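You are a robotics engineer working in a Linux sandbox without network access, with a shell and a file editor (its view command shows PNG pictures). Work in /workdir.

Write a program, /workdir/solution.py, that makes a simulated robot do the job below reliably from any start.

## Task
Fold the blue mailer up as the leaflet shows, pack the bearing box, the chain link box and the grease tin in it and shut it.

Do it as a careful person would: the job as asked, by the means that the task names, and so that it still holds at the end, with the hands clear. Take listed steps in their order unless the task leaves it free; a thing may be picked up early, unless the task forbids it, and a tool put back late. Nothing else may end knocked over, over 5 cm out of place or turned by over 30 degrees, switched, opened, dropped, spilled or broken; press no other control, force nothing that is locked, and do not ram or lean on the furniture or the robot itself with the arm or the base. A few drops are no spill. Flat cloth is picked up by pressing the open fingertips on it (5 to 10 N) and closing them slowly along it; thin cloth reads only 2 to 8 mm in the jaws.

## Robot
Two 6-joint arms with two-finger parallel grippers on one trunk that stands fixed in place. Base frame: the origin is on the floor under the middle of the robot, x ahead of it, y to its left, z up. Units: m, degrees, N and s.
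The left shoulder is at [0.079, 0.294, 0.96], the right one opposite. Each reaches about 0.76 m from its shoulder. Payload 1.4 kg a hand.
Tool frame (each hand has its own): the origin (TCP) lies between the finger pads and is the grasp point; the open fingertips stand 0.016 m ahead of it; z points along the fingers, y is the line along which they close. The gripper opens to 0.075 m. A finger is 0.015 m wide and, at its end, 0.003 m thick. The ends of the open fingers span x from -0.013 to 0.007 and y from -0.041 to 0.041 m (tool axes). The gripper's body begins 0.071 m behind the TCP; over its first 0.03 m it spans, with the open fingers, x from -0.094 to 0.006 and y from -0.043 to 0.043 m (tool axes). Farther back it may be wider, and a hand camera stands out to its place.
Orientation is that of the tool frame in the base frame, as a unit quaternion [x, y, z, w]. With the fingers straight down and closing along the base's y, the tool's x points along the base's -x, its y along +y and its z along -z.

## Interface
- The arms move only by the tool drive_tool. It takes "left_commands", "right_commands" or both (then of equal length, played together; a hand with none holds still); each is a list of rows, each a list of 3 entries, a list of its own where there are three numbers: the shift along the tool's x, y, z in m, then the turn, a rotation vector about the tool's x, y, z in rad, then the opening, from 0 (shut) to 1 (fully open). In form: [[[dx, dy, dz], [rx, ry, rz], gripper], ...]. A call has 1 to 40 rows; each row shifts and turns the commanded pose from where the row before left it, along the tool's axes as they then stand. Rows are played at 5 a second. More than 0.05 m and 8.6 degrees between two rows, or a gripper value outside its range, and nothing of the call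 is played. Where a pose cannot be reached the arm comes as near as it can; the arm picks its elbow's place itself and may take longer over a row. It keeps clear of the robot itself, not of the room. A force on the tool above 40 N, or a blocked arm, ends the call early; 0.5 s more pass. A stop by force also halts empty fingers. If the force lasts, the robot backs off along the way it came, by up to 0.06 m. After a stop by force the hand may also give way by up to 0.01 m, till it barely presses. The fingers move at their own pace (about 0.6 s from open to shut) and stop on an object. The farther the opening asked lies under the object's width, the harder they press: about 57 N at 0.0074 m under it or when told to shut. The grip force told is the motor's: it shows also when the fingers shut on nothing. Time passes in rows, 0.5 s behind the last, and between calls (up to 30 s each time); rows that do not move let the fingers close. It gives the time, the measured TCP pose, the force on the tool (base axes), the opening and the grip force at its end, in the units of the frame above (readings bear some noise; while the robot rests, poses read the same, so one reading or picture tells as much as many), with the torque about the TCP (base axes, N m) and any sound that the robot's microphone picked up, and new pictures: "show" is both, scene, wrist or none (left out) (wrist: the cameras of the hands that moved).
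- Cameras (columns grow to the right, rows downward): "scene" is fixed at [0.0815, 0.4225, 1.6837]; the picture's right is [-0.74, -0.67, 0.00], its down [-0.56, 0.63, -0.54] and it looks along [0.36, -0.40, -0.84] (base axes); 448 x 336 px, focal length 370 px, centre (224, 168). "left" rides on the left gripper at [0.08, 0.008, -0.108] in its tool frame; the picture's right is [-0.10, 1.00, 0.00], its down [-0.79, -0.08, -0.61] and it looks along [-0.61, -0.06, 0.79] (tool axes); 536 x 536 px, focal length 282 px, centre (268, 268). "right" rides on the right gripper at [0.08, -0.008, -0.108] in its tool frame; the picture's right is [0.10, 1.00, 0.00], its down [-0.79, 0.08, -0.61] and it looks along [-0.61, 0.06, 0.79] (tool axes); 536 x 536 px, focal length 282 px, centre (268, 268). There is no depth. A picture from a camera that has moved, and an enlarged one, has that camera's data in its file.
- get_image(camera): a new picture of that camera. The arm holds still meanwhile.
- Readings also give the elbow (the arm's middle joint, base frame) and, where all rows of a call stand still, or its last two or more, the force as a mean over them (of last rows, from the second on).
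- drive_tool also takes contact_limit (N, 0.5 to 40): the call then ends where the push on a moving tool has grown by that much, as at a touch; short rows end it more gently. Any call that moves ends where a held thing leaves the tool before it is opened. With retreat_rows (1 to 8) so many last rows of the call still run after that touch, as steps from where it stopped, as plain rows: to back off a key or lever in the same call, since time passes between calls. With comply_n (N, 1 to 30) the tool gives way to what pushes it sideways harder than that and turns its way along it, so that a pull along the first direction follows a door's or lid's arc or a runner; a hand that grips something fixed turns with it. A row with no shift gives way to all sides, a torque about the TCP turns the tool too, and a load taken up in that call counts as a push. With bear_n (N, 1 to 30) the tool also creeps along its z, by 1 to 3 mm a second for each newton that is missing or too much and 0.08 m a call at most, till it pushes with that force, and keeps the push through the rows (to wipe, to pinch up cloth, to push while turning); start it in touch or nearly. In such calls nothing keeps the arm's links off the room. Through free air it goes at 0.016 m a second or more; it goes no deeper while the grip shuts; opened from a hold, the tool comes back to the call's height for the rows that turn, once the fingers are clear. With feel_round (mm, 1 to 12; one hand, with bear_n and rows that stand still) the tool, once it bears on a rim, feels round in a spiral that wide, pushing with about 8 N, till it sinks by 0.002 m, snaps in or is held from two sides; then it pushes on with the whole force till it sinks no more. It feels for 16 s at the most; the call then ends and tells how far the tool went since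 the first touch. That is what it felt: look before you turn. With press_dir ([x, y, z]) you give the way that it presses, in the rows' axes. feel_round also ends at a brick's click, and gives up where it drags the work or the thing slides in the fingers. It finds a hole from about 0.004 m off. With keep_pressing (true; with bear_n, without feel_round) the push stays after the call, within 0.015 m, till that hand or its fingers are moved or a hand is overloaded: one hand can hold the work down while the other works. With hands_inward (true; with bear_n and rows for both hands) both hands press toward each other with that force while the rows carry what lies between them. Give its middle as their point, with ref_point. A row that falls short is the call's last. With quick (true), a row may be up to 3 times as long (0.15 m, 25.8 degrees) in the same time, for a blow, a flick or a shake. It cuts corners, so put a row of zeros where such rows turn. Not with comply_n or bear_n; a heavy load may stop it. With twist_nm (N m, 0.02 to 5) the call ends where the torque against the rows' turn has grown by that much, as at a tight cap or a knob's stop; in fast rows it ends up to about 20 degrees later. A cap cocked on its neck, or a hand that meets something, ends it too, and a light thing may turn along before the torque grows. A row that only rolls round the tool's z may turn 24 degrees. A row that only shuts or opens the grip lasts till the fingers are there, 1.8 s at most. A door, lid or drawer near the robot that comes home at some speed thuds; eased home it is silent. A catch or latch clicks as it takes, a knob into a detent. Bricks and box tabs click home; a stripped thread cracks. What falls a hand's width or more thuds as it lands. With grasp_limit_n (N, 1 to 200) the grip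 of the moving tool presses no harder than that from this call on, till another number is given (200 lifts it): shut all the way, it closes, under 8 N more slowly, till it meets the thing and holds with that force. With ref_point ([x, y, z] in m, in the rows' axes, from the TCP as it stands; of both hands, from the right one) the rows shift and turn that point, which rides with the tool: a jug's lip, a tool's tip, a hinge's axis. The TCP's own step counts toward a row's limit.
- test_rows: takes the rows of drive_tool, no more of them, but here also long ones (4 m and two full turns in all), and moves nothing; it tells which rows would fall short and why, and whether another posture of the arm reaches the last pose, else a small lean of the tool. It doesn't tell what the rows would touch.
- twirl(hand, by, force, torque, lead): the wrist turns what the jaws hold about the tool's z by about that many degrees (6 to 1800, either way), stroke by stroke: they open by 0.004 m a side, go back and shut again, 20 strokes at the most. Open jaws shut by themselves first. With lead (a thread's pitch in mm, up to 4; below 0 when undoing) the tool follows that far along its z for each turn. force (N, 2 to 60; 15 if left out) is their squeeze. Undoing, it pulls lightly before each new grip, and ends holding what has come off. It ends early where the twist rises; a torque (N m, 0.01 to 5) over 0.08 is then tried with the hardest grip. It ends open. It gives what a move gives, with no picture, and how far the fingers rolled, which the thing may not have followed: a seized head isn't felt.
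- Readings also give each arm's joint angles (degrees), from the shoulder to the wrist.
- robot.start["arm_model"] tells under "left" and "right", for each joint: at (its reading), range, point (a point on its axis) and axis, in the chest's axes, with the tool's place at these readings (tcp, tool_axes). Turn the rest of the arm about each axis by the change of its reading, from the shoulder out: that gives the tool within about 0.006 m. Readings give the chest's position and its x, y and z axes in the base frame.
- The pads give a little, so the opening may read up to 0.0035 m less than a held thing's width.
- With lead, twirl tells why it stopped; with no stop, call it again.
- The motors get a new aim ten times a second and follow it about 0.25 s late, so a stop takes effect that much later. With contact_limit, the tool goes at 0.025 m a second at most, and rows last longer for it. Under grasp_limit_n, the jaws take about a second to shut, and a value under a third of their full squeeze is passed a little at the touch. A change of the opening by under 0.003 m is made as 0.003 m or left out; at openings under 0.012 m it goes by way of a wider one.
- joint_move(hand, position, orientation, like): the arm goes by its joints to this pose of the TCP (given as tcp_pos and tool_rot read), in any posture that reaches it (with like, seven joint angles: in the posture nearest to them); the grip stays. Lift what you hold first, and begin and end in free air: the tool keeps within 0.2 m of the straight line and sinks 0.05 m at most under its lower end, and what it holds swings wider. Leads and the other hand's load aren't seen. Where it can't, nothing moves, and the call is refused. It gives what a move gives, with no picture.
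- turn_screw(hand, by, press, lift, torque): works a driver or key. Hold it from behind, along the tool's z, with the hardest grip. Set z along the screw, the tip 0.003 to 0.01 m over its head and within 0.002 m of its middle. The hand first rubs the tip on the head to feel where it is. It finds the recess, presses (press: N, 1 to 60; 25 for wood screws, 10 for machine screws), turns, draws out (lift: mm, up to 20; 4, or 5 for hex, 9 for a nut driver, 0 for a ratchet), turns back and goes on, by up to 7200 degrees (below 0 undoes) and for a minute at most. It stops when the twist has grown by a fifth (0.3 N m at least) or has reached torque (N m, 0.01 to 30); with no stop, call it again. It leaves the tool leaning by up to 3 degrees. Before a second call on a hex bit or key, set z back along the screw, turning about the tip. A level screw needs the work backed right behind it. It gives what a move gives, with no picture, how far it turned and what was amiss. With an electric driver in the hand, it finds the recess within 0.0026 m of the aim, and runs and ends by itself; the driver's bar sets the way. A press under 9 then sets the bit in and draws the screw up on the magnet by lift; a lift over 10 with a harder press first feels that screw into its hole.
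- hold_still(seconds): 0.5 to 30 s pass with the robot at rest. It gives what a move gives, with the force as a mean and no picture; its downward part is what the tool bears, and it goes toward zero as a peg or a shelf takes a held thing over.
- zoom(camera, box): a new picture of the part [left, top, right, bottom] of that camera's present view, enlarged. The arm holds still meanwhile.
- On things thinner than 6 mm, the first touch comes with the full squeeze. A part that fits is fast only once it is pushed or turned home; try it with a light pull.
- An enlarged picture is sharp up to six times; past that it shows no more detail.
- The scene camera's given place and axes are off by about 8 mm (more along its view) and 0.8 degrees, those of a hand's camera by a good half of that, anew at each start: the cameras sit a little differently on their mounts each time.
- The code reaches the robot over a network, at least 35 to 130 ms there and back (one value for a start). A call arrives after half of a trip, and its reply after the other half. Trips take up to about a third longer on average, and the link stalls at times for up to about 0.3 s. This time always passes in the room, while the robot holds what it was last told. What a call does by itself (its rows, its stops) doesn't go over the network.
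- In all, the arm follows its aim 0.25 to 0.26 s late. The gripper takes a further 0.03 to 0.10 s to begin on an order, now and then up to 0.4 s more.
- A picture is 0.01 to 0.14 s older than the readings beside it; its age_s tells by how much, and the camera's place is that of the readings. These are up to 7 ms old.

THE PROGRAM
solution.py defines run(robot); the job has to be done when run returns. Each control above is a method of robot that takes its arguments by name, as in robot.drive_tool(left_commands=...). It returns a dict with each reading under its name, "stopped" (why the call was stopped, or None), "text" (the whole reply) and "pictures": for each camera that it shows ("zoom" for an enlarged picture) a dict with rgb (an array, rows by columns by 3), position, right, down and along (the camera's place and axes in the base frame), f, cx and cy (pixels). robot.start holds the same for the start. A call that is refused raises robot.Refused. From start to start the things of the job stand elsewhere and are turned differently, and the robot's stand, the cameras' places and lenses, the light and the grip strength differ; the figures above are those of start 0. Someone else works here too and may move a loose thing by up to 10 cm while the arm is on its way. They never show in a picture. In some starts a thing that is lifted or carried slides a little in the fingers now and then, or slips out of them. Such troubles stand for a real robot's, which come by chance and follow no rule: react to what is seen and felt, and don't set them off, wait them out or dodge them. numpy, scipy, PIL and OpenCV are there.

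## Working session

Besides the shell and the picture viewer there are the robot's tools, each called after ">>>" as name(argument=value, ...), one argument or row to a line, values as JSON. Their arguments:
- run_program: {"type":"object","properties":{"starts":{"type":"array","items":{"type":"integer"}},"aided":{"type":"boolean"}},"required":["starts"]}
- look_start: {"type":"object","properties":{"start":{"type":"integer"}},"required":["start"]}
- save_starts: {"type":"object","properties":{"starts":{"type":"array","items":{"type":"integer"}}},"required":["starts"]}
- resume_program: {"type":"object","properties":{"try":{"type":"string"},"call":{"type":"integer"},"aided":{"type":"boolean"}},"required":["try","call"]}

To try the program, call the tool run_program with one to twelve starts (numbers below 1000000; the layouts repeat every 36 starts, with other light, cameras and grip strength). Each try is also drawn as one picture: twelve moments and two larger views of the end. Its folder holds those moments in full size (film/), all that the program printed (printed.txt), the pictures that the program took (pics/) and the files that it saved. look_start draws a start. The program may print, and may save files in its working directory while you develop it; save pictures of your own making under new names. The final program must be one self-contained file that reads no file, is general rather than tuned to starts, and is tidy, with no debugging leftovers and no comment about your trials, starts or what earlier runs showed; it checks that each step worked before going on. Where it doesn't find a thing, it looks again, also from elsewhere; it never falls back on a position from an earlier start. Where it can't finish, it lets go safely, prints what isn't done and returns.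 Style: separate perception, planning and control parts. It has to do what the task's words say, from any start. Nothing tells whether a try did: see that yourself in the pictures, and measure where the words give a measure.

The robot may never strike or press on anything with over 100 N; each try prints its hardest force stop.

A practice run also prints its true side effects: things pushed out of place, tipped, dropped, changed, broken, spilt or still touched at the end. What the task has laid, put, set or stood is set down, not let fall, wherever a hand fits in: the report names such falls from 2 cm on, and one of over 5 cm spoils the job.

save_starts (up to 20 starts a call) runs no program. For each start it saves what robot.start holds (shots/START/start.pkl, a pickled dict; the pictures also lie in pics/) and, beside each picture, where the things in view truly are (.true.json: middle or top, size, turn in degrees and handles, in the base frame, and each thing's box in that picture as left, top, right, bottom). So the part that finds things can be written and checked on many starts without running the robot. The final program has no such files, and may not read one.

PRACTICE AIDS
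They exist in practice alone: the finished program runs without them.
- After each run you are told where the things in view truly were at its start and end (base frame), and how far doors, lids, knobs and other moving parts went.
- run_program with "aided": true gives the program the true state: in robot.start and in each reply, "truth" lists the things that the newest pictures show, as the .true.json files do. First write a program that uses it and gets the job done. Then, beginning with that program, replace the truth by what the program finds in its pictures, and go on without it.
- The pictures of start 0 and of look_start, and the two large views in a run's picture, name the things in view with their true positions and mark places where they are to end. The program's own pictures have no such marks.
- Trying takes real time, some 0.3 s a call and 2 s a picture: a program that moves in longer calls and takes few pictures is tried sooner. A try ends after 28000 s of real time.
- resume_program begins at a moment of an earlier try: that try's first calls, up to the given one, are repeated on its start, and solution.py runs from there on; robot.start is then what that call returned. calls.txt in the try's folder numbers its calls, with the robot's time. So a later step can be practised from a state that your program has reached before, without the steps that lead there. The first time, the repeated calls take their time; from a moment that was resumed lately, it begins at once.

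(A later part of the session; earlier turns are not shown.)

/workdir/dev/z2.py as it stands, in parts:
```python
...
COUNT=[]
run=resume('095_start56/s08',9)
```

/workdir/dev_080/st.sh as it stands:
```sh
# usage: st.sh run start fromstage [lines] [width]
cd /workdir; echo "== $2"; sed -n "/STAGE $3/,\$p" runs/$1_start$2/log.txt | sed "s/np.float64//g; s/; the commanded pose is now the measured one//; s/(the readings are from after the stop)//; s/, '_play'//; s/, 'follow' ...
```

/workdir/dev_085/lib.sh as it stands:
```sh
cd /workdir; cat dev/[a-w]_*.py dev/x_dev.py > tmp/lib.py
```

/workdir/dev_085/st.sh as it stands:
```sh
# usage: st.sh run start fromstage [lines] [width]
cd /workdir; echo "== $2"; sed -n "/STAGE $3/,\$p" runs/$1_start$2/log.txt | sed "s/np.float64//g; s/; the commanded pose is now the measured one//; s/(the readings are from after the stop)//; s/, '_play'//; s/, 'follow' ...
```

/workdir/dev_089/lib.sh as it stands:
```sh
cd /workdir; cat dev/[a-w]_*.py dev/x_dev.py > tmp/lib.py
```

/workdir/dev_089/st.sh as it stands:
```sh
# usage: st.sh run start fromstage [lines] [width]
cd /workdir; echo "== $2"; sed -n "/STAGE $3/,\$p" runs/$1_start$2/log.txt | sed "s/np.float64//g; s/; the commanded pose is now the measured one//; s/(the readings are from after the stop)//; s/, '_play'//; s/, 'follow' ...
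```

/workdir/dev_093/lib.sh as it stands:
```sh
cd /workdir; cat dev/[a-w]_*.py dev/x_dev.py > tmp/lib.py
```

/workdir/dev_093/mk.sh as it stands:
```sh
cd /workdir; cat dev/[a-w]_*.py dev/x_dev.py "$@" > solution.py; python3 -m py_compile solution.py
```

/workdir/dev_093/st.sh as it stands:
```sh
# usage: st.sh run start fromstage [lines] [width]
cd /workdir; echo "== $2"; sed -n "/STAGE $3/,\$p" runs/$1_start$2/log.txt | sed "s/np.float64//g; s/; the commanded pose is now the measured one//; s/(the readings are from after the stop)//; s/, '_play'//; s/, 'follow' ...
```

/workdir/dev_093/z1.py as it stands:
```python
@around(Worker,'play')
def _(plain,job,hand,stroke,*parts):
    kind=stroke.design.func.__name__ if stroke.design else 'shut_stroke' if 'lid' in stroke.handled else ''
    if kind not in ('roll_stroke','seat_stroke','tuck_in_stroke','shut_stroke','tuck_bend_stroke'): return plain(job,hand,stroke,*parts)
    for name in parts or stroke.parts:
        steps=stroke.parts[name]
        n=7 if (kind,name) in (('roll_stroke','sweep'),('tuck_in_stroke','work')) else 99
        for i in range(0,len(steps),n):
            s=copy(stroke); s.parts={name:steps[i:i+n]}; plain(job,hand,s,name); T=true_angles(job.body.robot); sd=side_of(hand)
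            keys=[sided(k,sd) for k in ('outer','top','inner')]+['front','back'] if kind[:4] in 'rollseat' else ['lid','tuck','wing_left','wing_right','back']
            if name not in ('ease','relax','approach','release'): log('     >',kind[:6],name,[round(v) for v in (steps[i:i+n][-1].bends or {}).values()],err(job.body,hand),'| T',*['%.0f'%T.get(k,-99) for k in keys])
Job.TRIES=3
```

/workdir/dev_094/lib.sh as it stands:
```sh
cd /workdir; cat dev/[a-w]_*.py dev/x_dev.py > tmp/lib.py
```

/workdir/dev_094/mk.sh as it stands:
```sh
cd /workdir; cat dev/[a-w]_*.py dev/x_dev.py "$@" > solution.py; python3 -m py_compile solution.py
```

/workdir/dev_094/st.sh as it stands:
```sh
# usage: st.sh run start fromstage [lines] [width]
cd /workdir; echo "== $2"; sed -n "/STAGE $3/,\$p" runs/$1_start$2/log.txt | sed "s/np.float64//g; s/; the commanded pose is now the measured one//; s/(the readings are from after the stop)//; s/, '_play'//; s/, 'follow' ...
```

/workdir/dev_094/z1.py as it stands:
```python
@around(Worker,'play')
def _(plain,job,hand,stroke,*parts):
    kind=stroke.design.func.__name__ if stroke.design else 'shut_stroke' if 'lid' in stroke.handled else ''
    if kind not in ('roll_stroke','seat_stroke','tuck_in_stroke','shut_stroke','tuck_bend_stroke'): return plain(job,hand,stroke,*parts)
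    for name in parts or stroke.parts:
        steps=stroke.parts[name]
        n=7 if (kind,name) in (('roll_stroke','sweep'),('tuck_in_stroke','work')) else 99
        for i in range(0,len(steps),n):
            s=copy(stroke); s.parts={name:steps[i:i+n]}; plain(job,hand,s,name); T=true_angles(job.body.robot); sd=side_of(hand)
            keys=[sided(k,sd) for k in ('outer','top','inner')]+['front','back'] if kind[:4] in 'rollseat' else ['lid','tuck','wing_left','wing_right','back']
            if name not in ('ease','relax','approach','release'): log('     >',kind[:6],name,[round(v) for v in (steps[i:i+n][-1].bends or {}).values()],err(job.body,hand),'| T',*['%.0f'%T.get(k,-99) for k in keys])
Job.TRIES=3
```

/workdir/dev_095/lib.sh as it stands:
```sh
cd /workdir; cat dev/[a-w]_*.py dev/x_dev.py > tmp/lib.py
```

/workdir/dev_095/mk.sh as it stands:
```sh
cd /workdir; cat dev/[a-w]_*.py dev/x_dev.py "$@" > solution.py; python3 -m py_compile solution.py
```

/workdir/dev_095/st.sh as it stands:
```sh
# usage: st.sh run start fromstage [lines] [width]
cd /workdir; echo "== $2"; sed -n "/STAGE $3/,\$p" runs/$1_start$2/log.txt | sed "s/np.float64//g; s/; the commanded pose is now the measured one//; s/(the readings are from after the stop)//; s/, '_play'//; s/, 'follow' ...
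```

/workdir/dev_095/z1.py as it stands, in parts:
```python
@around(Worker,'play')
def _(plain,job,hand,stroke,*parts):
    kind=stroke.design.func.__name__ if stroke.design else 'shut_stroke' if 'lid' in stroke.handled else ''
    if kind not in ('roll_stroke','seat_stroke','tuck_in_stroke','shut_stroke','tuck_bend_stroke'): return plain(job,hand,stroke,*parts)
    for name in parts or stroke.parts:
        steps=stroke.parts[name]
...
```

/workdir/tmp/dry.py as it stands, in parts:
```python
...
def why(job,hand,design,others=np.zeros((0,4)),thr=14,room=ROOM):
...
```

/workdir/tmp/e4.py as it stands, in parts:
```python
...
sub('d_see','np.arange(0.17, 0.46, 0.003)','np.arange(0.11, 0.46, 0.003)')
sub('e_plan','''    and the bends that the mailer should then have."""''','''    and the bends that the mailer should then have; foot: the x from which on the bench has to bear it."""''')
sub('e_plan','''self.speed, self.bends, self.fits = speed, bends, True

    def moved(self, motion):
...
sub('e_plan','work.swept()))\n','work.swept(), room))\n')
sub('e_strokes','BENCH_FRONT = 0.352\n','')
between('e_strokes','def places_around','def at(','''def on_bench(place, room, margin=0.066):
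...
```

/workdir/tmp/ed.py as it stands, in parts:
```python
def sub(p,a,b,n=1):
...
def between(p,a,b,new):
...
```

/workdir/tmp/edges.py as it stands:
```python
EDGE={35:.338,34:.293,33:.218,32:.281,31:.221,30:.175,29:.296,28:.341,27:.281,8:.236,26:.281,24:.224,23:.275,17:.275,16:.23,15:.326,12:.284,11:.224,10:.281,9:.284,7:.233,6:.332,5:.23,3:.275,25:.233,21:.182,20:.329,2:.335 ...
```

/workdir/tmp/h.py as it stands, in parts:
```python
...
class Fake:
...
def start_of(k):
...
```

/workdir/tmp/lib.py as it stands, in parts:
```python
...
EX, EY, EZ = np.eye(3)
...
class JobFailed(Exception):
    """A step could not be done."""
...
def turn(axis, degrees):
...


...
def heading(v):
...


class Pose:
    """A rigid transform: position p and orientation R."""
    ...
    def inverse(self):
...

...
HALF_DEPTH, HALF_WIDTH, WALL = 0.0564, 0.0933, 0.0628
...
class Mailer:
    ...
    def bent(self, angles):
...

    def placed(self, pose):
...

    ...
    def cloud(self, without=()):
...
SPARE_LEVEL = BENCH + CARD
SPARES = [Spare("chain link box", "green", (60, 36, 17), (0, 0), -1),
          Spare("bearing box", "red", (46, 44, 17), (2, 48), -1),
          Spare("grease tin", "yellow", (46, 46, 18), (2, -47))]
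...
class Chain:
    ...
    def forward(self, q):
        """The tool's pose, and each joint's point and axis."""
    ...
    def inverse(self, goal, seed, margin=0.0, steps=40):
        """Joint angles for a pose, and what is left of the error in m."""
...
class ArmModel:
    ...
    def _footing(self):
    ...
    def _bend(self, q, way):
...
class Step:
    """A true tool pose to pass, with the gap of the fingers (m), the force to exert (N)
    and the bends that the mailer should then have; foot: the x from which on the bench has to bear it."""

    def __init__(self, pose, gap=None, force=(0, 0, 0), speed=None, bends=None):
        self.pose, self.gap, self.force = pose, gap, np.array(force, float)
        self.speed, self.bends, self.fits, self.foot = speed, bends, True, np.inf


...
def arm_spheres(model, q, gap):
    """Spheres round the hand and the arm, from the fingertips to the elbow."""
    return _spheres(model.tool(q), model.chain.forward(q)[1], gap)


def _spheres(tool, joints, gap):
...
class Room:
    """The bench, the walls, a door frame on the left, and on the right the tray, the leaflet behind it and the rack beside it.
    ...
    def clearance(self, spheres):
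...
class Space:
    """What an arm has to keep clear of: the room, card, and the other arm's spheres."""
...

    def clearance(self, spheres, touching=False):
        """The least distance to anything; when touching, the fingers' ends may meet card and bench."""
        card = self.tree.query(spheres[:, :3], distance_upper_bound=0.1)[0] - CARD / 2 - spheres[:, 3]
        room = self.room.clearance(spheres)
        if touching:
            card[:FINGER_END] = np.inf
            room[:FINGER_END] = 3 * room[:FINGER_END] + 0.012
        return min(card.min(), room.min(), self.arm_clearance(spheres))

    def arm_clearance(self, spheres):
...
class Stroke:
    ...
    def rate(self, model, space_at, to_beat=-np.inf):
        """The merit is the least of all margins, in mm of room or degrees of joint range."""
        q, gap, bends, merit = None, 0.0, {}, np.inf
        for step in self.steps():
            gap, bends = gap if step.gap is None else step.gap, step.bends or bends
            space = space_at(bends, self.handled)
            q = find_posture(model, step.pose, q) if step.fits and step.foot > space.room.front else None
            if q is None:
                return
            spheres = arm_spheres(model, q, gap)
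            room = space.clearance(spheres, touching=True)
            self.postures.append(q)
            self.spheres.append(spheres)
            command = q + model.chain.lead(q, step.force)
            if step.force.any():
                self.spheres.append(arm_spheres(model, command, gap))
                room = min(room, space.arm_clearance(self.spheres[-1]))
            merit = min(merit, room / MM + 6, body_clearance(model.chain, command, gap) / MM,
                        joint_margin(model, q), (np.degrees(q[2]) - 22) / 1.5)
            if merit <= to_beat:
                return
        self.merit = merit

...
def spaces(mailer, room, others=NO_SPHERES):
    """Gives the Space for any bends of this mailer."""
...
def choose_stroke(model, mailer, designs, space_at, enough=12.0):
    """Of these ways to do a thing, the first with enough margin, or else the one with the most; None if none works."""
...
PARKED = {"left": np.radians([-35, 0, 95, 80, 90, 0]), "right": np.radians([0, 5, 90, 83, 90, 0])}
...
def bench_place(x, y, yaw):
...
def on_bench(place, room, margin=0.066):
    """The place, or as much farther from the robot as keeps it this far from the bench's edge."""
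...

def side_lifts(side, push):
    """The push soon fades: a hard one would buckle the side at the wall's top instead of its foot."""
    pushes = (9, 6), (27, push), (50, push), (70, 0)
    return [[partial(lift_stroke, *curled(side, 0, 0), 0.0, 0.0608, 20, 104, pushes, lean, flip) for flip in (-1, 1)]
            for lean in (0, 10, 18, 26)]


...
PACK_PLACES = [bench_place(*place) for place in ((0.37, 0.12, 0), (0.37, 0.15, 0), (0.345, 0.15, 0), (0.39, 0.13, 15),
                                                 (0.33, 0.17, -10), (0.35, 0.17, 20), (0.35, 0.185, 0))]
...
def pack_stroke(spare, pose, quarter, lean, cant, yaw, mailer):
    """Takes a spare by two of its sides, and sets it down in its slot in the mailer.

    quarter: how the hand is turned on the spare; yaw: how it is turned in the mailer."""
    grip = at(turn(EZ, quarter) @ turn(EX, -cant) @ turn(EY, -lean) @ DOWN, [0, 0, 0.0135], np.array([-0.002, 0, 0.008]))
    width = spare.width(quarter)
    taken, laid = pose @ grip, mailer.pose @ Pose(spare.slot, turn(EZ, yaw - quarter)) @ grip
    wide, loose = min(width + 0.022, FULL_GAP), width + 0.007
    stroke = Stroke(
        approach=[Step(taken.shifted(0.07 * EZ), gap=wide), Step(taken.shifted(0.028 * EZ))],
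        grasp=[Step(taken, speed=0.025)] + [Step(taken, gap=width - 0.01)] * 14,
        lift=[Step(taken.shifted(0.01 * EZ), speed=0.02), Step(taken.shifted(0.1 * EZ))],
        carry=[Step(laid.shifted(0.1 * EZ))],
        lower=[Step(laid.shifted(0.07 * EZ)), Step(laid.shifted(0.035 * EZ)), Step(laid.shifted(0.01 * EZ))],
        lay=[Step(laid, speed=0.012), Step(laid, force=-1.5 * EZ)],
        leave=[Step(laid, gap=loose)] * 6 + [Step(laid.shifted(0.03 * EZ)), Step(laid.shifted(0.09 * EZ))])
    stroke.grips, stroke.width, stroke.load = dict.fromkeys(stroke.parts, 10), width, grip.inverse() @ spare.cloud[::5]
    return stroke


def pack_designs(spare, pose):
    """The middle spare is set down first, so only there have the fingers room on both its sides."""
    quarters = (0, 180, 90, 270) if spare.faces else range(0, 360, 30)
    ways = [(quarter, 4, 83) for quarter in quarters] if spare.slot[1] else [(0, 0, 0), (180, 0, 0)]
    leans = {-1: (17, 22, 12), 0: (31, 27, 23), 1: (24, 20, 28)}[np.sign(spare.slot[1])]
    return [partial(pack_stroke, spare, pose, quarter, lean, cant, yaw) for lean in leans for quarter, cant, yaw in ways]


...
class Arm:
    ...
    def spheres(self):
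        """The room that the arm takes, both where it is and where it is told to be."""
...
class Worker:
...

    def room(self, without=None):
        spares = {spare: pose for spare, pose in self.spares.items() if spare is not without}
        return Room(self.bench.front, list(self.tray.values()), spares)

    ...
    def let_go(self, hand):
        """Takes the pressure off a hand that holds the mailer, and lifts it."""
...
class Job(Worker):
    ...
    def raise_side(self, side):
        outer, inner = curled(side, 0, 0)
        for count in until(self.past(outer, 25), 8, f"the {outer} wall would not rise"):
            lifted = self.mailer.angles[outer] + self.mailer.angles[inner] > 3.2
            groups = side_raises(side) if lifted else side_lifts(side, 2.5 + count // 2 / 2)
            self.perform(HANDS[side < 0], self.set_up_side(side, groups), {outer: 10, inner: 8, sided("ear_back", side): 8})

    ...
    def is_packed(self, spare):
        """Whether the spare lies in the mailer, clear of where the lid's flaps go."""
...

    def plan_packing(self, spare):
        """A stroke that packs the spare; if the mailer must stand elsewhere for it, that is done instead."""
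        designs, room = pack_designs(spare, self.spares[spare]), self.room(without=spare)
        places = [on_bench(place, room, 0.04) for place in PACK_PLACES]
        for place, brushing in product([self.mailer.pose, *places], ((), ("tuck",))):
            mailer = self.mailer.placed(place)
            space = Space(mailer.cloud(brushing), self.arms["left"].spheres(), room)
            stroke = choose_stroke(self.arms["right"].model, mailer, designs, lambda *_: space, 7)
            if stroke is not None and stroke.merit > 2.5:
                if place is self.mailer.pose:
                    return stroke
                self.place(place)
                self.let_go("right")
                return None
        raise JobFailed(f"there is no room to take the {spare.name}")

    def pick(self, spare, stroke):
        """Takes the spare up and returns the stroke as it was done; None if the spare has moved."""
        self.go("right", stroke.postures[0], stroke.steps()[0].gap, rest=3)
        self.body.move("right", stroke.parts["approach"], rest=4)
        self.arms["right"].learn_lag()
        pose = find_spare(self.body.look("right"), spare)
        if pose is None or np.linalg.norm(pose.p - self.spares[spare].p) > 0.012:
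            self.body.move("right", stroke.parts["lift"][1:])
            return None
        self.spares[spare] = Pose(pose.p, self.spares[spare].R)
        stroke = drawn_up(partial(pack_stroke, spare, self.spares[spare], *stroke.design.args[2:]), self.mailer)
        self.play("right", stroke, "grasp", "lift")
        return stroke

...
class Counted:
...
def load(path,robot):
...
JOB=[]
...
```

```bash
cd /workdir; sh dev/st.sh 095 38 s07 40 150 | head -50; sh dev/st.sh 095 64 s08 30 150; grep -E '^ +> ' runs/088_start10/log.txt | head -12 | cut -c1-140
```

```text
== 38
STAGE s07 raise the left side wall #242 t652
plan L lift outer_left inner_left 0.0 0.061 20 104 (9, 6)..[70 0] 0 -1 m17 
plan R press right [ 0  -0.025 0  ] (40, 25, 0) m18 
drag [0.404 0.236] -3 press right [ 0.038 -0.185 0  ] (15, 0, -90) m20 press left [0  0.185 0  ] (0, 0, 0) m26
  see#247 [0.411 0.241] -25 s0.98/337 
      #250 M=[0.398, 0.238, 0.742] -5 t0
  see#252 [0.405 0.238] -4 s0.96/188 [floor]
plan L lift outer_left inner_left 0.0 0.061 20 104 (9, 6)..[70 0] 0 -1 m17 
plan R press right [ 0  -0.025 0  ] (40, 25, 0) m17 
  see#256 [0.403 0.24 ] -4 s0.99/173 
  see#262 [0.405 0.238] -4 s0.98/132 
      #265 innerL=13 outerL=28 topL=14
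      #266 innerL=7 outerL=86 topL=8
      #267 innerL=1 outerL=40 topL=2
  see#269 [0.404 0.239] -4 s0.96/272 ebL=87 outerL=40 innerL=2 
  see#269 [0.404 0.239] -4 s0.96/270 ebL=87 outerL=40 innerL=2 
STAGE s08 raise the right side wall #269 t717
plan R NONE lift_stroke 
plan R lift outer_right inner_right 0.0 0.061 20 104 (9, 6)..[70 0] 10 -1 m12 
plan L press left [0  0.025 0  ] (15, 0, 0) m20 
  see#273 [0.406 0.239] -4 s0.92/236 
  see#278 [0.407 0.237] -5 s0.98/125 
  see#285 [0.406 0.239] -5 s0.94/370 ebR=90 outerR=1 innerR=-1 
  see#285 [0.406 0.239] -5 s0.94/369 ebR=90 outerR=0 innerR=-0 
  see#287 [0.406 0.239] -5 s0.95/533 ebR=90 outerR=0 innerR=-0 
  see#287 [0.406 0.239] -5 s0.95/535 ebR=90 outerR=0 innerR=-0 
  see#287 [0.406 0.239] -5 s0.95/535 ebR=90 outerR=0 innerR=-0 
plan R NONE lift_stroke 
plan R lift outer_right inner_right 0.0 0.061 20 104 (9, 6)..[70 0] 10 -1 m12 
  see#290 [0.406 0.239] -5 s0.98/127 
      #293 innerR=12 outerR=45 topR=13
      #294 innerR=6 outerR=87 topR=7
      #295 innerR=1 topR=1
  see#297 [0.406 0.239] -5 s0.92/358 ebR=90 outerR=41(87) innerR=1 
  see#297 [0.406 0.239] -5 s0.92/358 ebR=90 outerR=40(87) innerR=2 
STAGE s09 roll in the right side wall #297 t807
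plan L draw back 1 31 -1 m16 
plan R press right [-0.008 -0.025 0  ] (40, 0, 0) m5 
plan R press right [ 0  -0.04 0 ] (40, -25, 0) m15 
      #299 outerR=41
== 64
STAGE s08 raise the right side wall #260 t699
plan R NONE lift_stroke 
plan R lift outer_right inner_right 0.0 0.061 20 104 (9, 6)..[70 0] 10 -1 m12 
plan L press left [0  0.025 0  ] (15, 0, 0) m18 
  see#264 [0.41  0.239] -4 s0.95/237 
  see#268 [0.409 0.238] -4 s0.98/118 
  see#275 [0.41  0.239] -4 s0.83/377 ebR=89 outerR=57(1) innerR=-2 [outerR]
  see#275 [0.41  0.239] -4 s0.96/385 ebR=89 outerR=0 innerR=-0 
  see#277 [0.409 0.239] -4 s0.95/561 ebR=89 outerR=0 innerR=-0 
  see#277 [0.409 0.239] -4 s0.95/561 ebR=89 outerR=0 innerR=-0 
  see#277 [0.409 0.239] -4 s0.95/561 ebR=89 outerR=0 innerR=-0 
plan R NONE lift_stroke 
plan R lift outer_right inner_right 0.0 0.061 20 104 (9, 6)..[70 0] 10 -1 m12 
  see#280 [0.41  0.238] -4 s0.98/123 
  see#288 [0.41  0.239] -4 s0.96/384 ebR=89 outerR=0 innerR=-0 
  see#288 [0.41  0.239] -4 s0.96/384 ebR=89 outerR=0 innerR=-0 
  see#290 [0.409 0.238] -4 s0.96/632 ebR=89 outerR=0 innerR=-0 
  see#290 [0.409 0.238] -4 s0.96/633 ebR=89 outerR=0 innerR=-0 
  see#290 [0.409 0.238] -4 s0.96/633 ebR=89 outerR=0 innerR=0 
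plan R NONE lift_stroke 
plan R lift outer_right inner_right 0.0 0.061 20 104 (9, 6)..[70 0] 10 -1 m12 
  see#293 [0.409 0.239] -4 s0.98/120 
      #296 innerR=13 outerR=43 topR=14
      #297 innerR=7 outerR=86 topR=7
      #298 innerR=1 topR=1
  see#300 [0.41  0.239] -4 s0.96/376 ebR=89 outerR=40(86) innerR=2 
  see#300 [0.41  0.239] -4 s0.96/376 ebR=89 outerR=40(86) innerR=2 
STAGE s09 roll in the right side wall #300 t835
plan L draw back 1 31 -1 m16 
plan R press right [ 0  -0.025 0  ] (40, 0, 0) m5 
     > lift_ touch [0, 0] err [ 0 -3  2] F [3 8 2] gap 0.0 | T 0 -0 0
     > lift_ work [2, 3] err [-2  0 -3] F [ 0  5 -2] gap 0.0 | T 1 2 2
     > lift_ work [4, 7] err [-2  0 -2] F [0 5 0] gap 0.0 | T 5 5 5
     > lift_ work [7, 11] err [-2  2 -4] F [-2  0  0] gap 0.0 | T 9 7 6
     > lift_ work [9, 15] err [-3 -8 -3] F [-2 -3  1] gap 0.0 | T 0 -0 -0
     > lift_ work [10, 22] err [-2 -7 -3] F [-2 -2  1] gap 0.0 | T 0 -0 -0
     > lift_ work [10, 42] err [-1  0 -2] F [ 2  2 -1] gap 0.0 | T 0 -0 -0
     > lift_ work [10, 63] err [-1  2 -2] F [ 3  2 -1] gap 0.0 | T 0 -0 -0
     > lift_ work [10, 84] err [-1  2 -2] F [ 3  2 -1] gap 0.0 | T 0 -0 -0
     > lift_ leave [0, 42] err [ 0  0 -3] F [ 0 -1 -1] gap 0.0 | T 0 -0 -0
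     > lift_ touch [0, 0] err [ 0 -2  1] F [2 9 0] gap 0.0 | T 0 -0 -0
     > lift_ work [2, 3] err [-1  1 -2] F [-1  7 -1] gap 0.0 | T 0 3 3
```

```bash
cd /workdir; cat tmp/ed.py; cat > tmp/e1.py <<'E'
from ed import *
sub('e_strokes','''def side_lifts(side, push):
    """The push soon fades: a hard one would buckle the side at the wall's top instead of its foot."""
    pushes = (9, 6), (27, push), (50, push), (70, 0)''','''def side_lifts(side, extra):
    """The push soon fades: a hard one would buckle the side at the wall's top instead of its foot."""
    pushes = (9, 6 + extra), (27, 2.5 + extra), (50, 2.5 + extra), (70, 0)''')
sub('g_job','side_lifts(side, 2.5 + count // 2 / 2)','side_lifts(side, count / 2)')
sub('e_plan','''    and the bends that the mailer should then have; foot: the x from which on the bench has to bear it."""''','''    and the bends that the mailer should then have.

    foot: the x from which on the bench has to bear it; berth: how much further than usual it keeps off the card."""''')
sub('e_plan','''        self.speed, self.bends, self.fits, self.foot = speed, bends, True, np.inf''','''        self.speed, self.bends, self.fits, self.foot, self.berth = speed, bends, True, np.inf, 0.0''')
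sub('e_plan','''    def clearance(self, spheres, touching=False):''','''    def clearance(self, spheres, touching=False, berth=0.0):''')
sub('e_plan','''return min(card.min(), room.min(), self.arm_clearance(spheres))''','''return min(card.min() - berth, room.min(), self.arm_clearance(spheres))''')
sub('e_plan','''space.clearance(spheres, touching=True)
            self.postures''','''space.clearance(spheres, touching=True, berth=step.berth)
            self.postures''')
sub('e_tpack','''    stroke.grips, stroke.width''','''    if np.linalg.norm(pose.p - mailer.pose.p) > HALF_WIDTH:
        for step in stroke.parts["approach"] + stroke.parts["grasp"] + stroke.parts["lift"]:
            step.berth = 0.018
    stroke.grips, stroke.width''')
E
cd tmp; python3 e1.py; cd ..; sh dev/lib.sh; cat > tmp/p1.py <<'E'
from dry import *
lib.log=print
for run in ('095_start56','095_start42','095_start64'):
  job,n=pickle.load(open(f'/workdir/runs/{run}/s11.pkl','rb'))
  job.body.robot=Counted(Fake({})); lib.JOB[:]=[job]
  job.mailer=job.mailer.bent({}).placed(bench_place(.37,.12,0))
  for sp,leans in ((SPARES[1],(24,28)),(SPARES[2],(17,22))):
    pose=Pose([.42,-.25,SPARE_LEVEL],turn(EZ,0))
    job.spares={s:job.mailer.pose@Pose(s.slot) for s in SPARES[:SPARES.index(sp)]}; job.tray={s:pose.p for s in SPARES}
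    for cant in (4,7,10):
      for lean in leans: why(job,'right',partial(pack_stroke,sp,pose,0,lean,cant,83),room=job.room())
E
cd tmp; python3 p1.py | cut -c1-250
```

```text
def sub(p,a,b,n=1):
    p='/workdir/dev/'+p+'.py'; s=open(p).read(); assert s.count(a)>=1,(p,a); open(p,'w').write(s.replace(a,b) if n==0 else s.replace(a,b,n))
def between(p,a,b,new):
    p='/workdir/dev/'+p+'.py'; s=open(p).read(); i=s.index(a); j=s.index(b,i) if b else len(s); open(p,'w').write(s[:i]+new+s[j:])
pack bearing box 0 24 4 83 | carry0:j2=8 lower0:j2=13 lower1:tucklink0=-6 lower2:tucklink0=-8 lay0:tucklink0=-9 leave6:tucklink0=-7 leave7:j2=10
pack bearing box 0 28 4 83 | lower1:tucklink0=-4 lower2:tucklink0=-7 leave6:tucklink0=-5
pack bearing box 0 24 7 83 | carry0:j2=13 lower1:tucklink0=4 lower2:tucklink0=2 lay0:tucklink0=1 leave6:tucklink0=3
pack bearing box 0 28 7 83 | grasp0:room[5,2,14]=14 lower1:tucklink0=5 lower2:tucklink0=3 leave6:tucklink0=4
pack bearing box 0 24 10 83 | grasp0:room[5,2,14]=14 lower1:tucklink0=13 lower2:tucklink0=11 leave0:front[-5,10,-50]=7 leave6:tucklink0=12
pack bearing box 0 28 10 83 | grasp0:room[5,2,14]=14 lower2:inner_right[88,0,-116]=13 lay0:inner_right[88,0,-116]=3 leave6:tucklink0=13
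pack grease tin 0 17 4 83 | lower0:tucklink0=9 lower1:tucklink0=-11 lower2:tucklink0=-13 leave6:tucklink0=-12
pack grease tin 0 22 4 83 | lower0:tucklink0=11 lower1:tucklink0=-9 lower2:tucklink0=-11 leave6:tucklink0=-10
pack grease tin 0 17 7 83 | lower1:tucklink0=-2 lower2:tucklink0=-3 lay0:tucklink0=-4
pack grease tin 0 22 7 83 | lower1:tucklink0=1 lower2:tucklink0=-1 leave6:tucklink0=-0
pack grease tin 0 17 10 83 | grasp0:room[5,2,14]=14 lower1:tucklink0=8 lower2:tucklink0=7 lay0:tucklink0=6 leave0:front[-5,10,-50]=6
pack grease tin 0 22 10 83 | grasp0:room[5,2,14]=14 lower1:tucklink0=10 lower2:tucklink0=9 lay0:tucklink0=8 leave0:front[-5,10,-50]=6
pack bearing box 0 24 4 83 | lower1:tucklink0=13 lower2:tucklink0=11 lay0:tucklink0=10 leave6:tucklink0=12
pack bearing box 0 28 4 83 | lower2:tucklink0=12 lay0:inner_right[88,0,-116]=4 leave6:tucklink0=14
pack bearing box 0 24 7 83 | lay0:inner_left[-43,7,-33]=12 leave0:front[-5,10,-50]=9
pack bearing box 0 28 7 83 | grasp0:room[5,2,14]=14 lower2:top_right[88,0,-116]=13 lay0:top_right[88,0,-116]=3
pack bearing box 0 24 10 83 | grasp0:room[5,2,14]=14 lay0:inner_left[-43,7,-33]=12 leave0:front[-5,10,-50]=7
pack bearing box 0 28 10 83 | grasp0:room[5,2,14]=14 lower2:inner_right[88,0,-116]=13 lay0:inner_right[88,0,-116]=3
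pack grease tin 0 17 4 83 | lower1:tucklink0=6 lower2:tucklink0=4 leave6:tucklink0=5
pack grease tin 0 22 4 83 | lower1:tucklink0=8 lower2:tucklink0=6 leave6:tucklink0=7
pack grease tin 0 17 7 83 | leave0:front[-5,10,-50]=9
pack grease tin 0 22 7 83 | leave0:front[-5,10,-50]=8
pack grease tin 0 17 10 83 | grasp0:room[5,2,14]=14 leave0:front[-5,10,-50]=6
pack grease tin 0 22 10 83 | grasp0:room[5,2,14]=14 leave0:front[-5,10,-50]=6
pack bearing box 0 24 4 83 | lower2:tucklink0=13 leave0:inner_left[-43,7,-33]=12 leave6:tucklink0=14
pack bearing box 0 28 4 83 | lower2:inner_right[88,0,-116]=14 lay0:inner_right[88,0,-116]=4
pack bearing box 0 24 7 83 | lay0:inner_left[-43,7,-33]=12 leave0:front[-5,10,-50]=9
pack bearing box 0 28 7 83 | grasp0:room[5,2,14]=14 lower2:top_right[88,0,-116]=13 lay0:top_right[88,0,-116]=3
pack bearing box 0 24 10 83 | grasp0:room[5,2,14]=14 lay0:inner_left[-43,7,-33]=12 leave0:front[-5,10,-50]=7
pack bearing box 0 28 10 83 | grasp0:room[5,2,14]=14 lower2:inner_right[88,0,-116]=13 lay0:inner_right[88,0,-116]=3
pack grease tin 0 17 4 83 | lower1:tucklink0=8 lower2:tucklink0=7 lay0:tucklink0=6
pack grease tin 0 22 4 83 | lower1:tucklink0=10 lower2:tucklink0=8 leave6:tucklink0=9
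pack grease tin 0 17 7 83 | leave0:front[-5,10,-50]=9
pack grease tin 0 22 7 83 | leave0:front[-5,10,-50]=8
pack grease tin 0 17 10 83 | grasp0:room[5,2,14]=14 leave0:front[-5,10,-50]=6
pack grease tin 0 22 10 83 | grasp0:room[5,2,14]=14 leave0:front[-5,10,-50]=6
```

```bash
cd /workdir; sed -n 18,148p dev/c_arm.py
```

```text
    return Pose(picture["position"], Rotation.from_matrix(axes).as_matrix())


class Chain:
    """The arm as its motors see it."""

    LINK_MASS = np.array([1.2, 1.0, 0.45, 0.4, 0.6])
    STIFFNESS = np.array([80.0, 80.0, 80.0, 10.0, 10.0, 10.0])

    def __init__(self, start, hand):
        model, chest = start["arm_model"][hand], np.array(start["chest position"])
        self.home = np.radians(np.array(model["at"])[MOVING_JOINTS])
        self.limits = np.radians(np.array(model["range"])[MOVING_JOINTS])
        self.limits[2, 0] = np.radians(26)
        self.points = np.array(model["point"])[MOVING_JOINTS] + chest
        self.axes = np.array([unit(a) for a in np.array(model["axis"])[MOVING_JOINTS]])
        self.tool = Pose(np.array(model["tcp"]) + chest,
                         Rotation.from_matrix(np.array(model["tool_axes"]).T).as_matrix())
        self._k = np.array([skew(a) for a in self.axes])
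        self._kk = self._k @ self._k

    def forward(self, q):
        """The tool's pose, and each joint's point and axis."""
        d = (q - self.home)[:, None, None]
        turns = np.eye(3) + np.sin(d) * self._k + (1 - np.cos(d)) * self._kk
        R, t = np.eye(3), np.zeros(3)
        points, axes = np.empty((6, 3)), np.empty((6, 3))
        for i in range(6):
            points[i], axes[i] = R @ self.points[i] + t, R @ self.axes[i]
            R = R @ turns[i]
            t = points[i] - R @ self.points[i]
        return Pose(R @ self.tool.p + t, R @ self.tool.R), points, axes

    def jacobian(self, q, at=None):
        pose, points, axes = self.forward(q)
        return pose, np.vstack([np.cross(axes, (pose.p if at is None else at) - points).T, axes.T])

    def weight_torque(self, q):
        """Roughly what the arm's own weight puts on each joint, in N m."""
        pose, points, axes = self.forward(q)
        centres = np.vstack([(points[1:4] + points[2:5]) / 2, points[5], pose @ [-0.04, 0, -0.1]])
        mass = np.cumsum(self.LINK_MASS[::-1])[::-1]
        moment = np.cumsum((centres * self.LINK_MASS[:, None])[::-1], 0)[::-1]
        arm = moment - mass[:, None] * points[1:]
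        return np.r_[0, 9.81 * (arm[:, 0] * axes[1:, 1] - arm[:, 1] * axes[1:, 0])]

    def lead(self, q, force):
        """How far the command must lie beyond q for the tool to exert this force, as far as is safe."""
        if not force.any():
            return np.zeros(6)
        jac = self.jacobian(q)[1]
        lead = jac[:3].T @ force / self.STIFFNESS
        shift, tilt = np.linalg.norm((jac @ lead).reshape(2, 3), axis=1)
        return lead / max(1.0, np.abs(lead).max() / np.radians(9), shift / 0.085, tilt / np.radians(14.5))

    def inverse(self, goal, seed, margin=0.0, steps=40):
        """Joint angles for a pose, and what is left of the error in m."""
        low, high = self.limits[:, 0] + margin, self.limits[:, 1] - margin
        q = np.clip(seed, low, high)
        for _ in range(steps):
            pose, jac = self.jacobian(q)
            error = np.r_[goal.p - pose.p, 0.2 * log_rot(goal.R @ pose.R.T)]
            if error @ error < 1e-10:
                break
            jac[3:] *= 0.2
            step = jac.T @ np.linalg.solve(jac @ jac.T + 5e-5 * np.eye(6), error)
            before, q = q, np.clip(q + step * min(1.0, 0.5 / np.abs(step).max()), low, high)
            if np.abs(q - before).max() < 2e-5:
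                break
        return q, np.linalg.norm(error)


class ArmModel:
    """Where the tool and its camera truly are, given the motors' readings.

    The errors are, six numbers each: joint offsets, the arm's footing, the camera's
    mount, the joints' sag under weight, and their play."""

    PRIOR = np.r_[np.zeros(6), np.radians([0, -0.9, 0]), [0, 0, -0.003], np.zeros(6),
                  np.radians([0, 0.05, 0.08, 0.75, 1.2, 1.3]),
                  np.radians([0.17, 0.1, 0.07, 0.13, 0.17, 0.3])]
    SPREAD = np.r_[np.radians([0.5, 0.6, 0.7, 2.5, 2.0, 1.5]),
                   np.radians([0.4, 0.8, 0.4]), [0.012, 0.012, 0.008],
                   np.radians([0.45, 0.45, 0.45]), [0.005, 0.005, 0.005],
                   np.radians([1e-3, 0.04, 0.08, 0.3, 0.5, 0.6]),
                   np.radians([0.04, 0.04, 0.04, 0.05, 0.06, 0.08])]

    def __init__(self, start, hand):
        self.chain = Chain(start, hand)
        self.mount = pose_reading(start, hand).inverse() @ picture_pose(start["pictures"][hand])
        self.errors = self.PRIOR.copy()

    def _footing(self):
        R, base = exp_rot(self.errors[6:9]), self.chain.points[0]
        return Pose(base - R @ base + self.errors[9:12], R)

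    def _bend(self, q, way):
        return self.errors[:6] + self.errors[18:24] * self.chain.weight_torque(q) - self.errors[24:] * way

    def give(self, q, force):
        """How far the joints give, unseen by the motors, when the tool exerts this force."""
        return -self.errors[18:24] * (self.chain.jacobian(q)[1][:3].T @ force)

    def true_mount(self):
        return Pose(self.mount.p + self.errors[15:18], exp_rot(self.errors[12:15]) @ self.mount.R)

    def tool(self, q, way=0.0):
        """way: for each joint, the sign of its last motion."""
        return self._footing() @ self.chain.forward(q + self._bend(q, way))[0]

    def camera(self, q, way=0.0):
        return self.tool(q, way) @ self.true_mount()

    def camera_jacobian(self, q, way):
        """The camera's shift and turn in the base frame for a change of each error."""
        tool, camera = self.tool(q, way), self.camera(q, way)
        joints = self.chain.jacobian(q + self._bend(q, way), at=self._footing().inverse() @ camera.p)[1]
        zero, eye = np.zeros((3, 3)), np.eye(3)
        footing = np.block([[-skew(camera.p - self.chain.points[0]), eye], [eye, zero]])
        mount = np.block([[zero, tool.R], [tool.R, zero]])
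        return np.hstack([joints, footing, mount, joints * self.chain.weight_torque(q), -joints * way])

    def solve(self, goal, seed, way=0.0, margin=np.radians(3)):
        """The readings at which the tool truly has this pose, and the miss in m."""
        goal = self._footing().inverse() @ goal
        bent, miss = self.chain.inverse(goal, seed + self._bend(seed, way), steps=30, margin=-0.1)
        q = bent - self._bend(bent - self.errors[:6], way)
        over = np.maximum(self.chain.limits[:, 0] + margin - q, q - self.chain.limits[:, 1] + margin)
        return q, miss + 0.2 * max(0.0, over.max())
```

```bash
cd /workdir; cat > tmp/e1.py <<'E'
from ed import *
sub('c_arm','''    def tool(self, q, way=0.0):
        """way: for each joint, the sign of its last motion."""
        return self._footing() @ self.chain.forward(q + self._bend(q, way))[0]
''','''    def forward(self, q, way=0.0):
        """The tool's pose and each joint's point; way: for each joint, the sign of its last motion."""
        footing, (tool, joints, _) = self._footing(), self.chain.forward(q + self._bend(q, way))
        return footing @ tool, footing @ joints

    def tool(self, q, way=0.0):
        return self.forward(q, way)[0]
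''')
sub('e_plan','_spheres(model.tool(q), model.chain.forward(q)[1], gap)','_spheres(*model.forward(q), gap)')
E
cd tmp; python3 e1.py; cd ..; sh dev/lib.sh; cd tmp; python3 p1.py | cut -c1-250; cat r4.py
```

```text
pack bearing box 0 24 4 83 | carry0:j2=8 lower0:j2=13 lower1:tucklink0=12 lower2:tucklink0=10 leave6:tucklink0=11 leave7:j2=10
pack bearing box 0 28 4 83 | lower1:tucklink0=14 lower2:tucklink0=12 lay0:inner_right[88,0,-116]=4 leave6:tucklink0=13
pack bearing box 0 24 7 83 | carry0:j2=13 lay0:inner_left[-43,7,-33]=12 leave0:front[-5,10,-50]=9
pack bearing box 0 28 7 83 | grasp0:room[5,2,14]=14 lower2:top_right[88,0,-116]=13 lay0:top_right[88,0,-116]=3
pack bearing box 0 24 10 83 | grasp0:room[5,2,14]=14 lay0:inner_left[-43,7,-33]=12 leave0:front[-5,10,-50]=7
pack bearing box 0 28 10 83 | grasp0:room[5,2,14]=14 lower2:inner_right[88,0,-116]=13 lay0:inner_right[88,0,-116]=3
pack grease tin 0 17 4 83 | lower1:tucklink0=6 lower2:tucklink0=4 leave6:tucklink0=5
pack grease tin 0 22 4 83 | lower1:tucklink0=8 lower2:tucklink0=6 leave6:tucklink0=7
pack grease tin 0 17 7 83 | lay0:tucklink0=14 leave0:front[-5,10,-50]=9
pack grease tin 0 22 7 83 | leave0:front[-5,10,-50]=8
pack grease tin 0 17 10 83 | grasp0:room[5,2,14]=14 leave0:front[-5,10,-50]=6
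pack grease tin 0 22 10 83 | grasp0:room[5,2,14]=14 lay0:front[-5,10,-50]=14 leave0:front[-5,10,-50]=6
pack bearing box 0 24 4 83 | lower1:tucklink0=13 lower2:tucklink0=11 leave6:tucklink0=12
pack bearing box 0 28 4 83 | lower2:tucklink0=13 lay0:inner_right[88,0,-116]=4 leave6:tucklink0=14
pack bearing box 0 24 7 83 | lay0:inner_left[-43,7,-33]=12 leave0:front[-5,10,-50]=9
pack bearing box 0 28 7 83 | grasp0:room[5,2,14]=14 lower2:top_right[88,0,-116]=13 lay0:top_right[88,0,-116]=3
pack bearing box 0 24 10 83 | grasp0:room[5,2,14]=14 lay0:inner_left[-43,7,-33]=12 leave0:front[-5,10,-50]=7
pack bearing box 0 28 10 83 | grasp0:room[5,2,14]=14 lower2:inner_right[88,0,-116]=13 lay0:inner_right[88,0,-116]=3
pack grease tin 0 17 4 83 | lower1:tucklink0=6 lower2:tucklink0=5 lay0:tucklink0=4
pack grease tin 0 22 4 83 | lower1:tucklink0=8 lower2:tucklink0=7 lay0:tucklink0=6
pack grease tin 0 17 7 83 | leave0:front[-5,10,-50]=9
pack grease tin 0 22 7 83 | leave0:front[-5,10,-50]=8
pack grease tin 0 17 10 83 | grasp0:room[5,2,14]=14 leave0:front[-5,10,-50]=6
pack grease tin 0 22 10 83 | grasp0:room[5,2,14]=14 leave0:front[-5,10,-50]=6
pack bearing box 0 24 4 83 | lower1:tucklink0=11 lower2:tucklink0=9 leave6:tucklink0=10
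pack bearing box 0 28 4 83 | lower1:tucklink0=12 lower2:tucklink0=11 lay0:inner_right[88,0,-116]=4
pack bearing box 0 24 7 83 | lay0:inner_left[-43,7,-33]=12 leave0:front[-5,10,-50]=9
pack bearing box 0 28 7 83 | grasp0:room[5,2,14]=14 lower2:top_right[88,0,-116]=13 lay0:top_right[88,0,-116]=3
pack bearing box 0 24 10 83 | grasp0:room[5,2,14]=14 lay0:inner_left[-43,7,-33]=12 leave0:front[-5,10,-50]=7
pack bearing box 0 28 10 83 | grasp0:room[5,2,14]=14 lower2:inner_right[88,0,-116]=13 lay0:inner_right[88,0,-116]=3
pack grease tin 0 17 4 83 | lower1:tucklink0=4 lower2:tucklink0=3 lay0:tucklink0=2
pack grease tin 0 22 4 83 | lower1:tucklink0=6 lower2:tucklink0=5 lay0:tucklink0=4
pack grease tin 0 17 7 83 | lower1:tucklink0=14 lower2:tucklink0=13 lay0:tucklink0=12 leave0:front[-5,10,-50]=9
pack grease tin 0 22 7 83 | leave0:front[-5,10,-50]=8
pack grease tin 0 17 10 83 | grasp0:room[5,2,14]=14 leave0:front[-5,10,-50]=6
pack grease tin 0 22 10 83 | grasp0:room[5,2,14]=14 leave0:front[-5,10,-50]=6
from dry import *
make_dry()
import io
for k in map(int,sys.argv[1:]):
    job=fresh(k); out=[]; lib.log=lambda *a:out.append(' '.join(map(str,a))); t=time.time()
    try: job.work(); [job.park(h) for h in HANDS]; res='ok'
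    except (SystemExit,JobFailed) as e: res='FAIL '+str(e)
    open(f'dry{k}.txt','w').write('\n'.join(out))
    print(k,res,'%.0fs'%(time.time()-t),'calls',job.body.robot.n,'moves',sum(o.startswith(('drag','slide')) for o in out),'low',[o[5:22]+o[o.rfind(' m'):] for o in out if o.startswith('plan') and re.search(r' m[0-4] ',o+' ')][:6],flush=True)
```

```bash
cd /workdir; cat > tmp/e1.py <<'E'
from ed import *
sub('e_tpack','[(quarter, 4, 83) for','[(quarter, 6, 83) for')
sub('g_kpack','''        places = [on_bench(place, room, 0.04) for place in PACK_PLACES]
        for place, brushing in product([self.mailer.pose, *places], ((), ("tuck",))):
            mailer = self.mailer.placed(place)
            space = Space(mailer.cloud(brushing), self.arms["left"].spheres(), room)
            stroke = choose_stroke(self.arms["right"].model, mailer, designs, lambda *_: space, 7)
''','''        for place in [self.mailer.pose, *(on_bench(place, room, 0.04) for place in PACK_PLACES)]:
            mailer = self.mailer.placed(place)
            stroke = choose_stroke(self.arms["right"].model, mailer, designs, spaces(mailer, room, self.arms["left"].spheres()), 7)
''')
E
cd tmp; python3 e1.py; cd ..; sh dev/lib.sh; cat > tmp/p2.py <<'E'
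from dry import *
from edges import EDGE
lib.log=lambda *a:None
runs=['095_start56','095_start42','095_start64','095_start38','094_start32','095_start51']
for k in map(int,sys.argv[1:]):
  job,n=pickle.load(open(f'/workdir/runs/{runs[k%6]}/s11.pkl','rb'))
  job.body.robot=Counted(Fake({})); lib.JOB[:]=[job]; job.bench=Room(EDGE[k]); job.arms['left'].aim=job.arms['left'].command=PARKED['left']
  st,T=start_of(k)
  if not all(s.name in T for s in SPARES): print(k,'unknown'); continue
  job.spares={s:Pose([*T[s.name]['centre'][:2],SPARE_LEVEL],turn(EZ,T[s.name]['yaw'])) for s in SPARES}; job.tray={s:p.p for s,p in job.spares.items()}
  job.mailer=job.mailer.bent({}).placed(on_bench(PACK_PLACES[0],job.bench,.04)); out=[]; t=time.time()
  def place(p): job.mailer=job.mailer.placed(p); out.append('->%.3f %.3f %.0f'%(*p.p[:2],heading(p.R[:,0])))
  job.place=place; job.let_go=lambda h:None
  for sp in SPARES:
    try:
      s=job.plan_packing(sp) or job.plan_packing(sp); out.append('%s m%.0f'%(s.design.args[2:4],s.merit))
    except JobFailed: out.append('FAIL %s %s'%(sp.name,job.spares[sp].p[:2]))
    job.spares[sp]=job.mailer.pose@Pose(sp.slot)
  print(k,'%.3f'%EDGE[k],*out,'%.0fs'%(time.time()-t),flush=True)
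E
cd tmp; (python3 p2.py $(seq 0 2 35) > a.txt &  python3 p2.py $(seq 1 2 35) > b.txt; wait); sort -n a.txt b.txt
```

```text
0 0.280 (0, 31) m23 (90, 24) m9 (0, 17) m10 0s
1 0.230 (0, 31) m23 (0, 24) m10 (0, 17) m10 0s
2 0.335 (0, 31) m23 (0, 24) m10 (300, 17) m9 0s
3 0.275 (180, 31) m23 (180, 24) m10 (30, 17) m9 0s
4 0.190 (180, 31) m24 (90, 24) m9 (120, 17) m10 0s
5 0.230 (0, 31) m11 (0, 24) m10 (0, 17) m9 0s
6 0.332 (180, 31) m15 (180, 24) m10 ->0.372 0.150 0 (180, 17) m6 2s
7 0.233 (0, 31) m23 ->0.370 0.150 0 (90, 28) m3 (330, 17) m6 2s
8 0.236 (180, 31) m23 (180, 24) m10 ->0.370 0.150 0 (270, 17) m6 2s
9 0.284 (0, 31) m23 (0, 24) m10 (0, 17) m9 0s
10 0.281 (180, 31) m23 (180, 24) m11 (180, 17) m8 0s
11 0.224 (180, 31) m23 (180, 24) m10 (30, 17) m9 0s
12 0.284 (180, 31) m23 (180, 24) m10 (120, 12) m4 0s
13 0.344 (180, 31) m23 (180, 24) m10 (120, 12) m6 0s
14 0.300 (180, 31) m23 (180, 24) m10 (90, 17) m9 0s
15 0.326 (180, 31) m23 (180, 24) m10 (120, 17) m9 0s
16 0.230 (0, 31) m24 (0, 24) m11 (0, 17) m10 0s
17 0.275 (0, 31) m14 (0, 24) m7 (0, 17) m9 0s
18 0.239 (0, 31) m23 (0, 24) m10 (0, 17) m10 0s
19 0.180 (0, 31) m23 (0, 24) m10 (0, 17) m10 0s
20 0.329 (180, 31) m23 (180, 24) m10 (90, 17) m9 0s
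21 0.182 (0, 31) m24 (0, 24) m10 (0, 17) m9 0s
22 0.230 (180, 31) m23 (180, 24) m11 (120, 17) m10 0s
23 0.275 (180, 31) m23 (180, 24) m10 (180, 17) m9 0s
24 0.224 (0, 31) m24 (90, 28) m3 (0, 17) m10 0s
25 0.233 (180, 31) m13 (180, 24) m10 ->0.390 0.130 15 (240, 22) m5 1s
26 0.281 (180, 31) m23 (180, 24) m10 (120, 17) m9 0s
27 0.281 (180, 31) m23 (180, 24) m10 (120, 17) m9 0s
28 0.341 (180, 31) m23 (180, 24) m11 (150, 17) m9 0s
29 0.296 (0, 31) m23 (0, 24) m10 (0, 17) m9 0s
30 0.175 (0, 31) m23 (0, 24) m10 (0, 17) m10 0s
31 0.221 (0, 31) m23 (0, 24) m10 (0, 17) m10 0s
32 0.281 (180, 31) m23 (180, 24) m10 (120, 17) m9 0s
33 0.218 (180, 31) m23 (90, 24) m9 (30, 17) m9 0s
34 0.293 (0, 31) m8 (0, 24) m11 (0, 17) m10 0s
35 0.338 (180, 31) m14 (180, 24) m10 (240, 17) m9 0s
```

```bash
cd /workdir; cat > tmp/e1.py <<'E'
from ed import *
between('g_kpack','    def plan_packing','    def pick(','''    def plan_packing(self, spare):
        """A stroke that packs the spare; if the mailer must stand elsewhere for it, that is done instead."""
        packed = {thing: self.mailer.pose.inverse() @ pose for thing, pose in self.spares.items() if self.is_packed(thing)}
        designs, room = pack_designs(spare, self.spares[spare]), self.room(without=[spare, *packed])
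        for place in [self.mailer.pose, *(on_bench(place, room, 0.04) for place in PACK_PLACES)]:
            mailer = self.mailer.placed(place)
            space_at = spaces(mailer, room, self.arms["left"].spheres())
            stroke = choose_stroke(self.arms["right"].model, mailer, designs, space_at, 7)
            if stroke is not None and stroke.merit > 2.5:
                if place is self.mailer.pose:
                    return stroke
                self.place(place)
                self.spares |= {thing: self.mailer.pose @ pose for thing, pose in packed.items()}
                self.let_go("right")
                return None
        raise JobFailed(f"there is no room to take the {spare.name}")

''')
sub('g_job','''    def room(self, without=None):
        spares = {spare: pose for spare, pose in self.spares.items() if spare is not without}''','''    def room(self, without=()):
        spares = {spare: pose for spare, pose in self.spares.items() if spare not in without}''')
E
cd tmp; python3 e1.py; cd ..; sh dev/lib.sh; cd tmp; rm -rf st; (python3 r4.py 6 7 13 20 25 0 > a.txt &  python3 r4.py 8 28 35 19 30 11 > b.txt; wait) 2>&1 | tail -5; sort -n a.txt b.txt
```

```text
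Still running in the background as job /tmp/bash_jobs.1000/7f99b4a4a2a4 (pid 15244).
```

```bash
cat /tmp/bash_jobs.1000/7f99b4a4a2a4/stdout; cd /workdir; cat dev/g_llid.py; sh dev/st.sh 095 71 s11 80 160 | grep -B3 -A6 STOP
```

```text
0 ok 87s calls 261 moves 7 low ['L carry back 39 1 m3 ']
6 ok 113s calls 262 moves 8 low ['R pack grease tin m0 ']
7 ok 90s calls 273 moves 9 low ['L carry back 36 1 m3 ', 'R pack bearing bo m3 ', 'R pack bearing bo m3 ']
8 ok 85s calls 270 moves 9 low []
11 ok 85s calls 268 moves 8 low ['L carry front 41  m1 ', 'R push ear_back_r m3 ']
13 ok 101s calls 256 moves 7 low []
19 ok 87s calls 262 moves 7 low ['L carry back 36 1 m4 ']
20 ok 98s calls 265 moves 8 low ['L carry back 36 1 m3 ', 'R lift outer_righ m4 ']
25 ok 93s calls 273 moves 9 low ['L carry back 39 1 m3 ', 'R pack grease tin m4 ']
28 ok 113s calls 256 moves 7 low []
30 ok 83s calls 261 moves 7 low ['L carry back 39 1 m3 ']
35 ok 120s calls 256 moves 7 low []
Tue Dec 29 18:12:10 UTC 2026

    # ---- the lid ----

    def bend_wing(self, side):
        wing, hand = sided("wing", side), HANDS[side < 0]
        for _ in until(self.past(wing, 83), 5, f"the {wing} would not bend"):
            groups = [partial(steered_designs, partial(push_stroke, wing, side * along, 0.041, 168, 0.028, early))
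                      for early in (0.004, 0.008) for along in (-0.012, 0.005)]
            stroke = self.set_up(LID_PLACE, hand, groups, partial(front_clasps, -side, force=12))
            self.perform(hand, stroke, {"lid": 6, wing: 15})

    def set_up_lid(self, designs):
        return self.set_up(TUCK_PLACE, "right", [designs], steady_holds)

    def bend_tuck(self):
        for _ in until(self.past("tuck", 42), 4, "the tuck flap would not bend"):
            self.perform("right", self.set_up_lid(tuck_bend_designs()), {"lid": 10, "tuck": 12})

    def tuck_in(self):
        watch = {"lid": 12, "tuck": 12}
        stroke = self.begin("right", self.set_up_lid(lid_designs(tuck_in_stroke)), watch)
        self.play("right", stroke)
        self.rivals.append(self.mailer.bent({"lid": 54, "tuck": 60}))
        self.play("right", shut_stroke(*stroke.design.args, self.mailer), "work", "leave")
        self.observe(watch, mover="right")

    def shut_lid(self):
        for _ in until(lambda: self.mailer.opening() < 4, 5, "the lid would not stay shut"):
            if self.mailer.opening() < 22 and self.mailer.angles["tuck"] > 80:
                self.perform("right", self.set_up_lid(lid_designs(shut_stroke)), {"lid": 8, "tuck": 5})
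            else:
                self.tuck_in()


def run(robot):
    job = Job(robot)
    try:
        job.work()
        for hand in HANDS:
            job.park(hand)
    except JobFailed as trouble:
        print(f"Stopped: {trouble}.")
        for name, _ in job.left_to_do:
            print("Not done:", name)
        with suppress(JobFailed):
            job.free_hands()
```

```bash
cd /workdir; sh dev/mk.sh dev/z1.py; rm -rf dev_080 dev_085 dev_089; cp -r dev dev_097; df -h . | tail -1
```

```text
/dev/vda        252G   13G   69G  16% /
```

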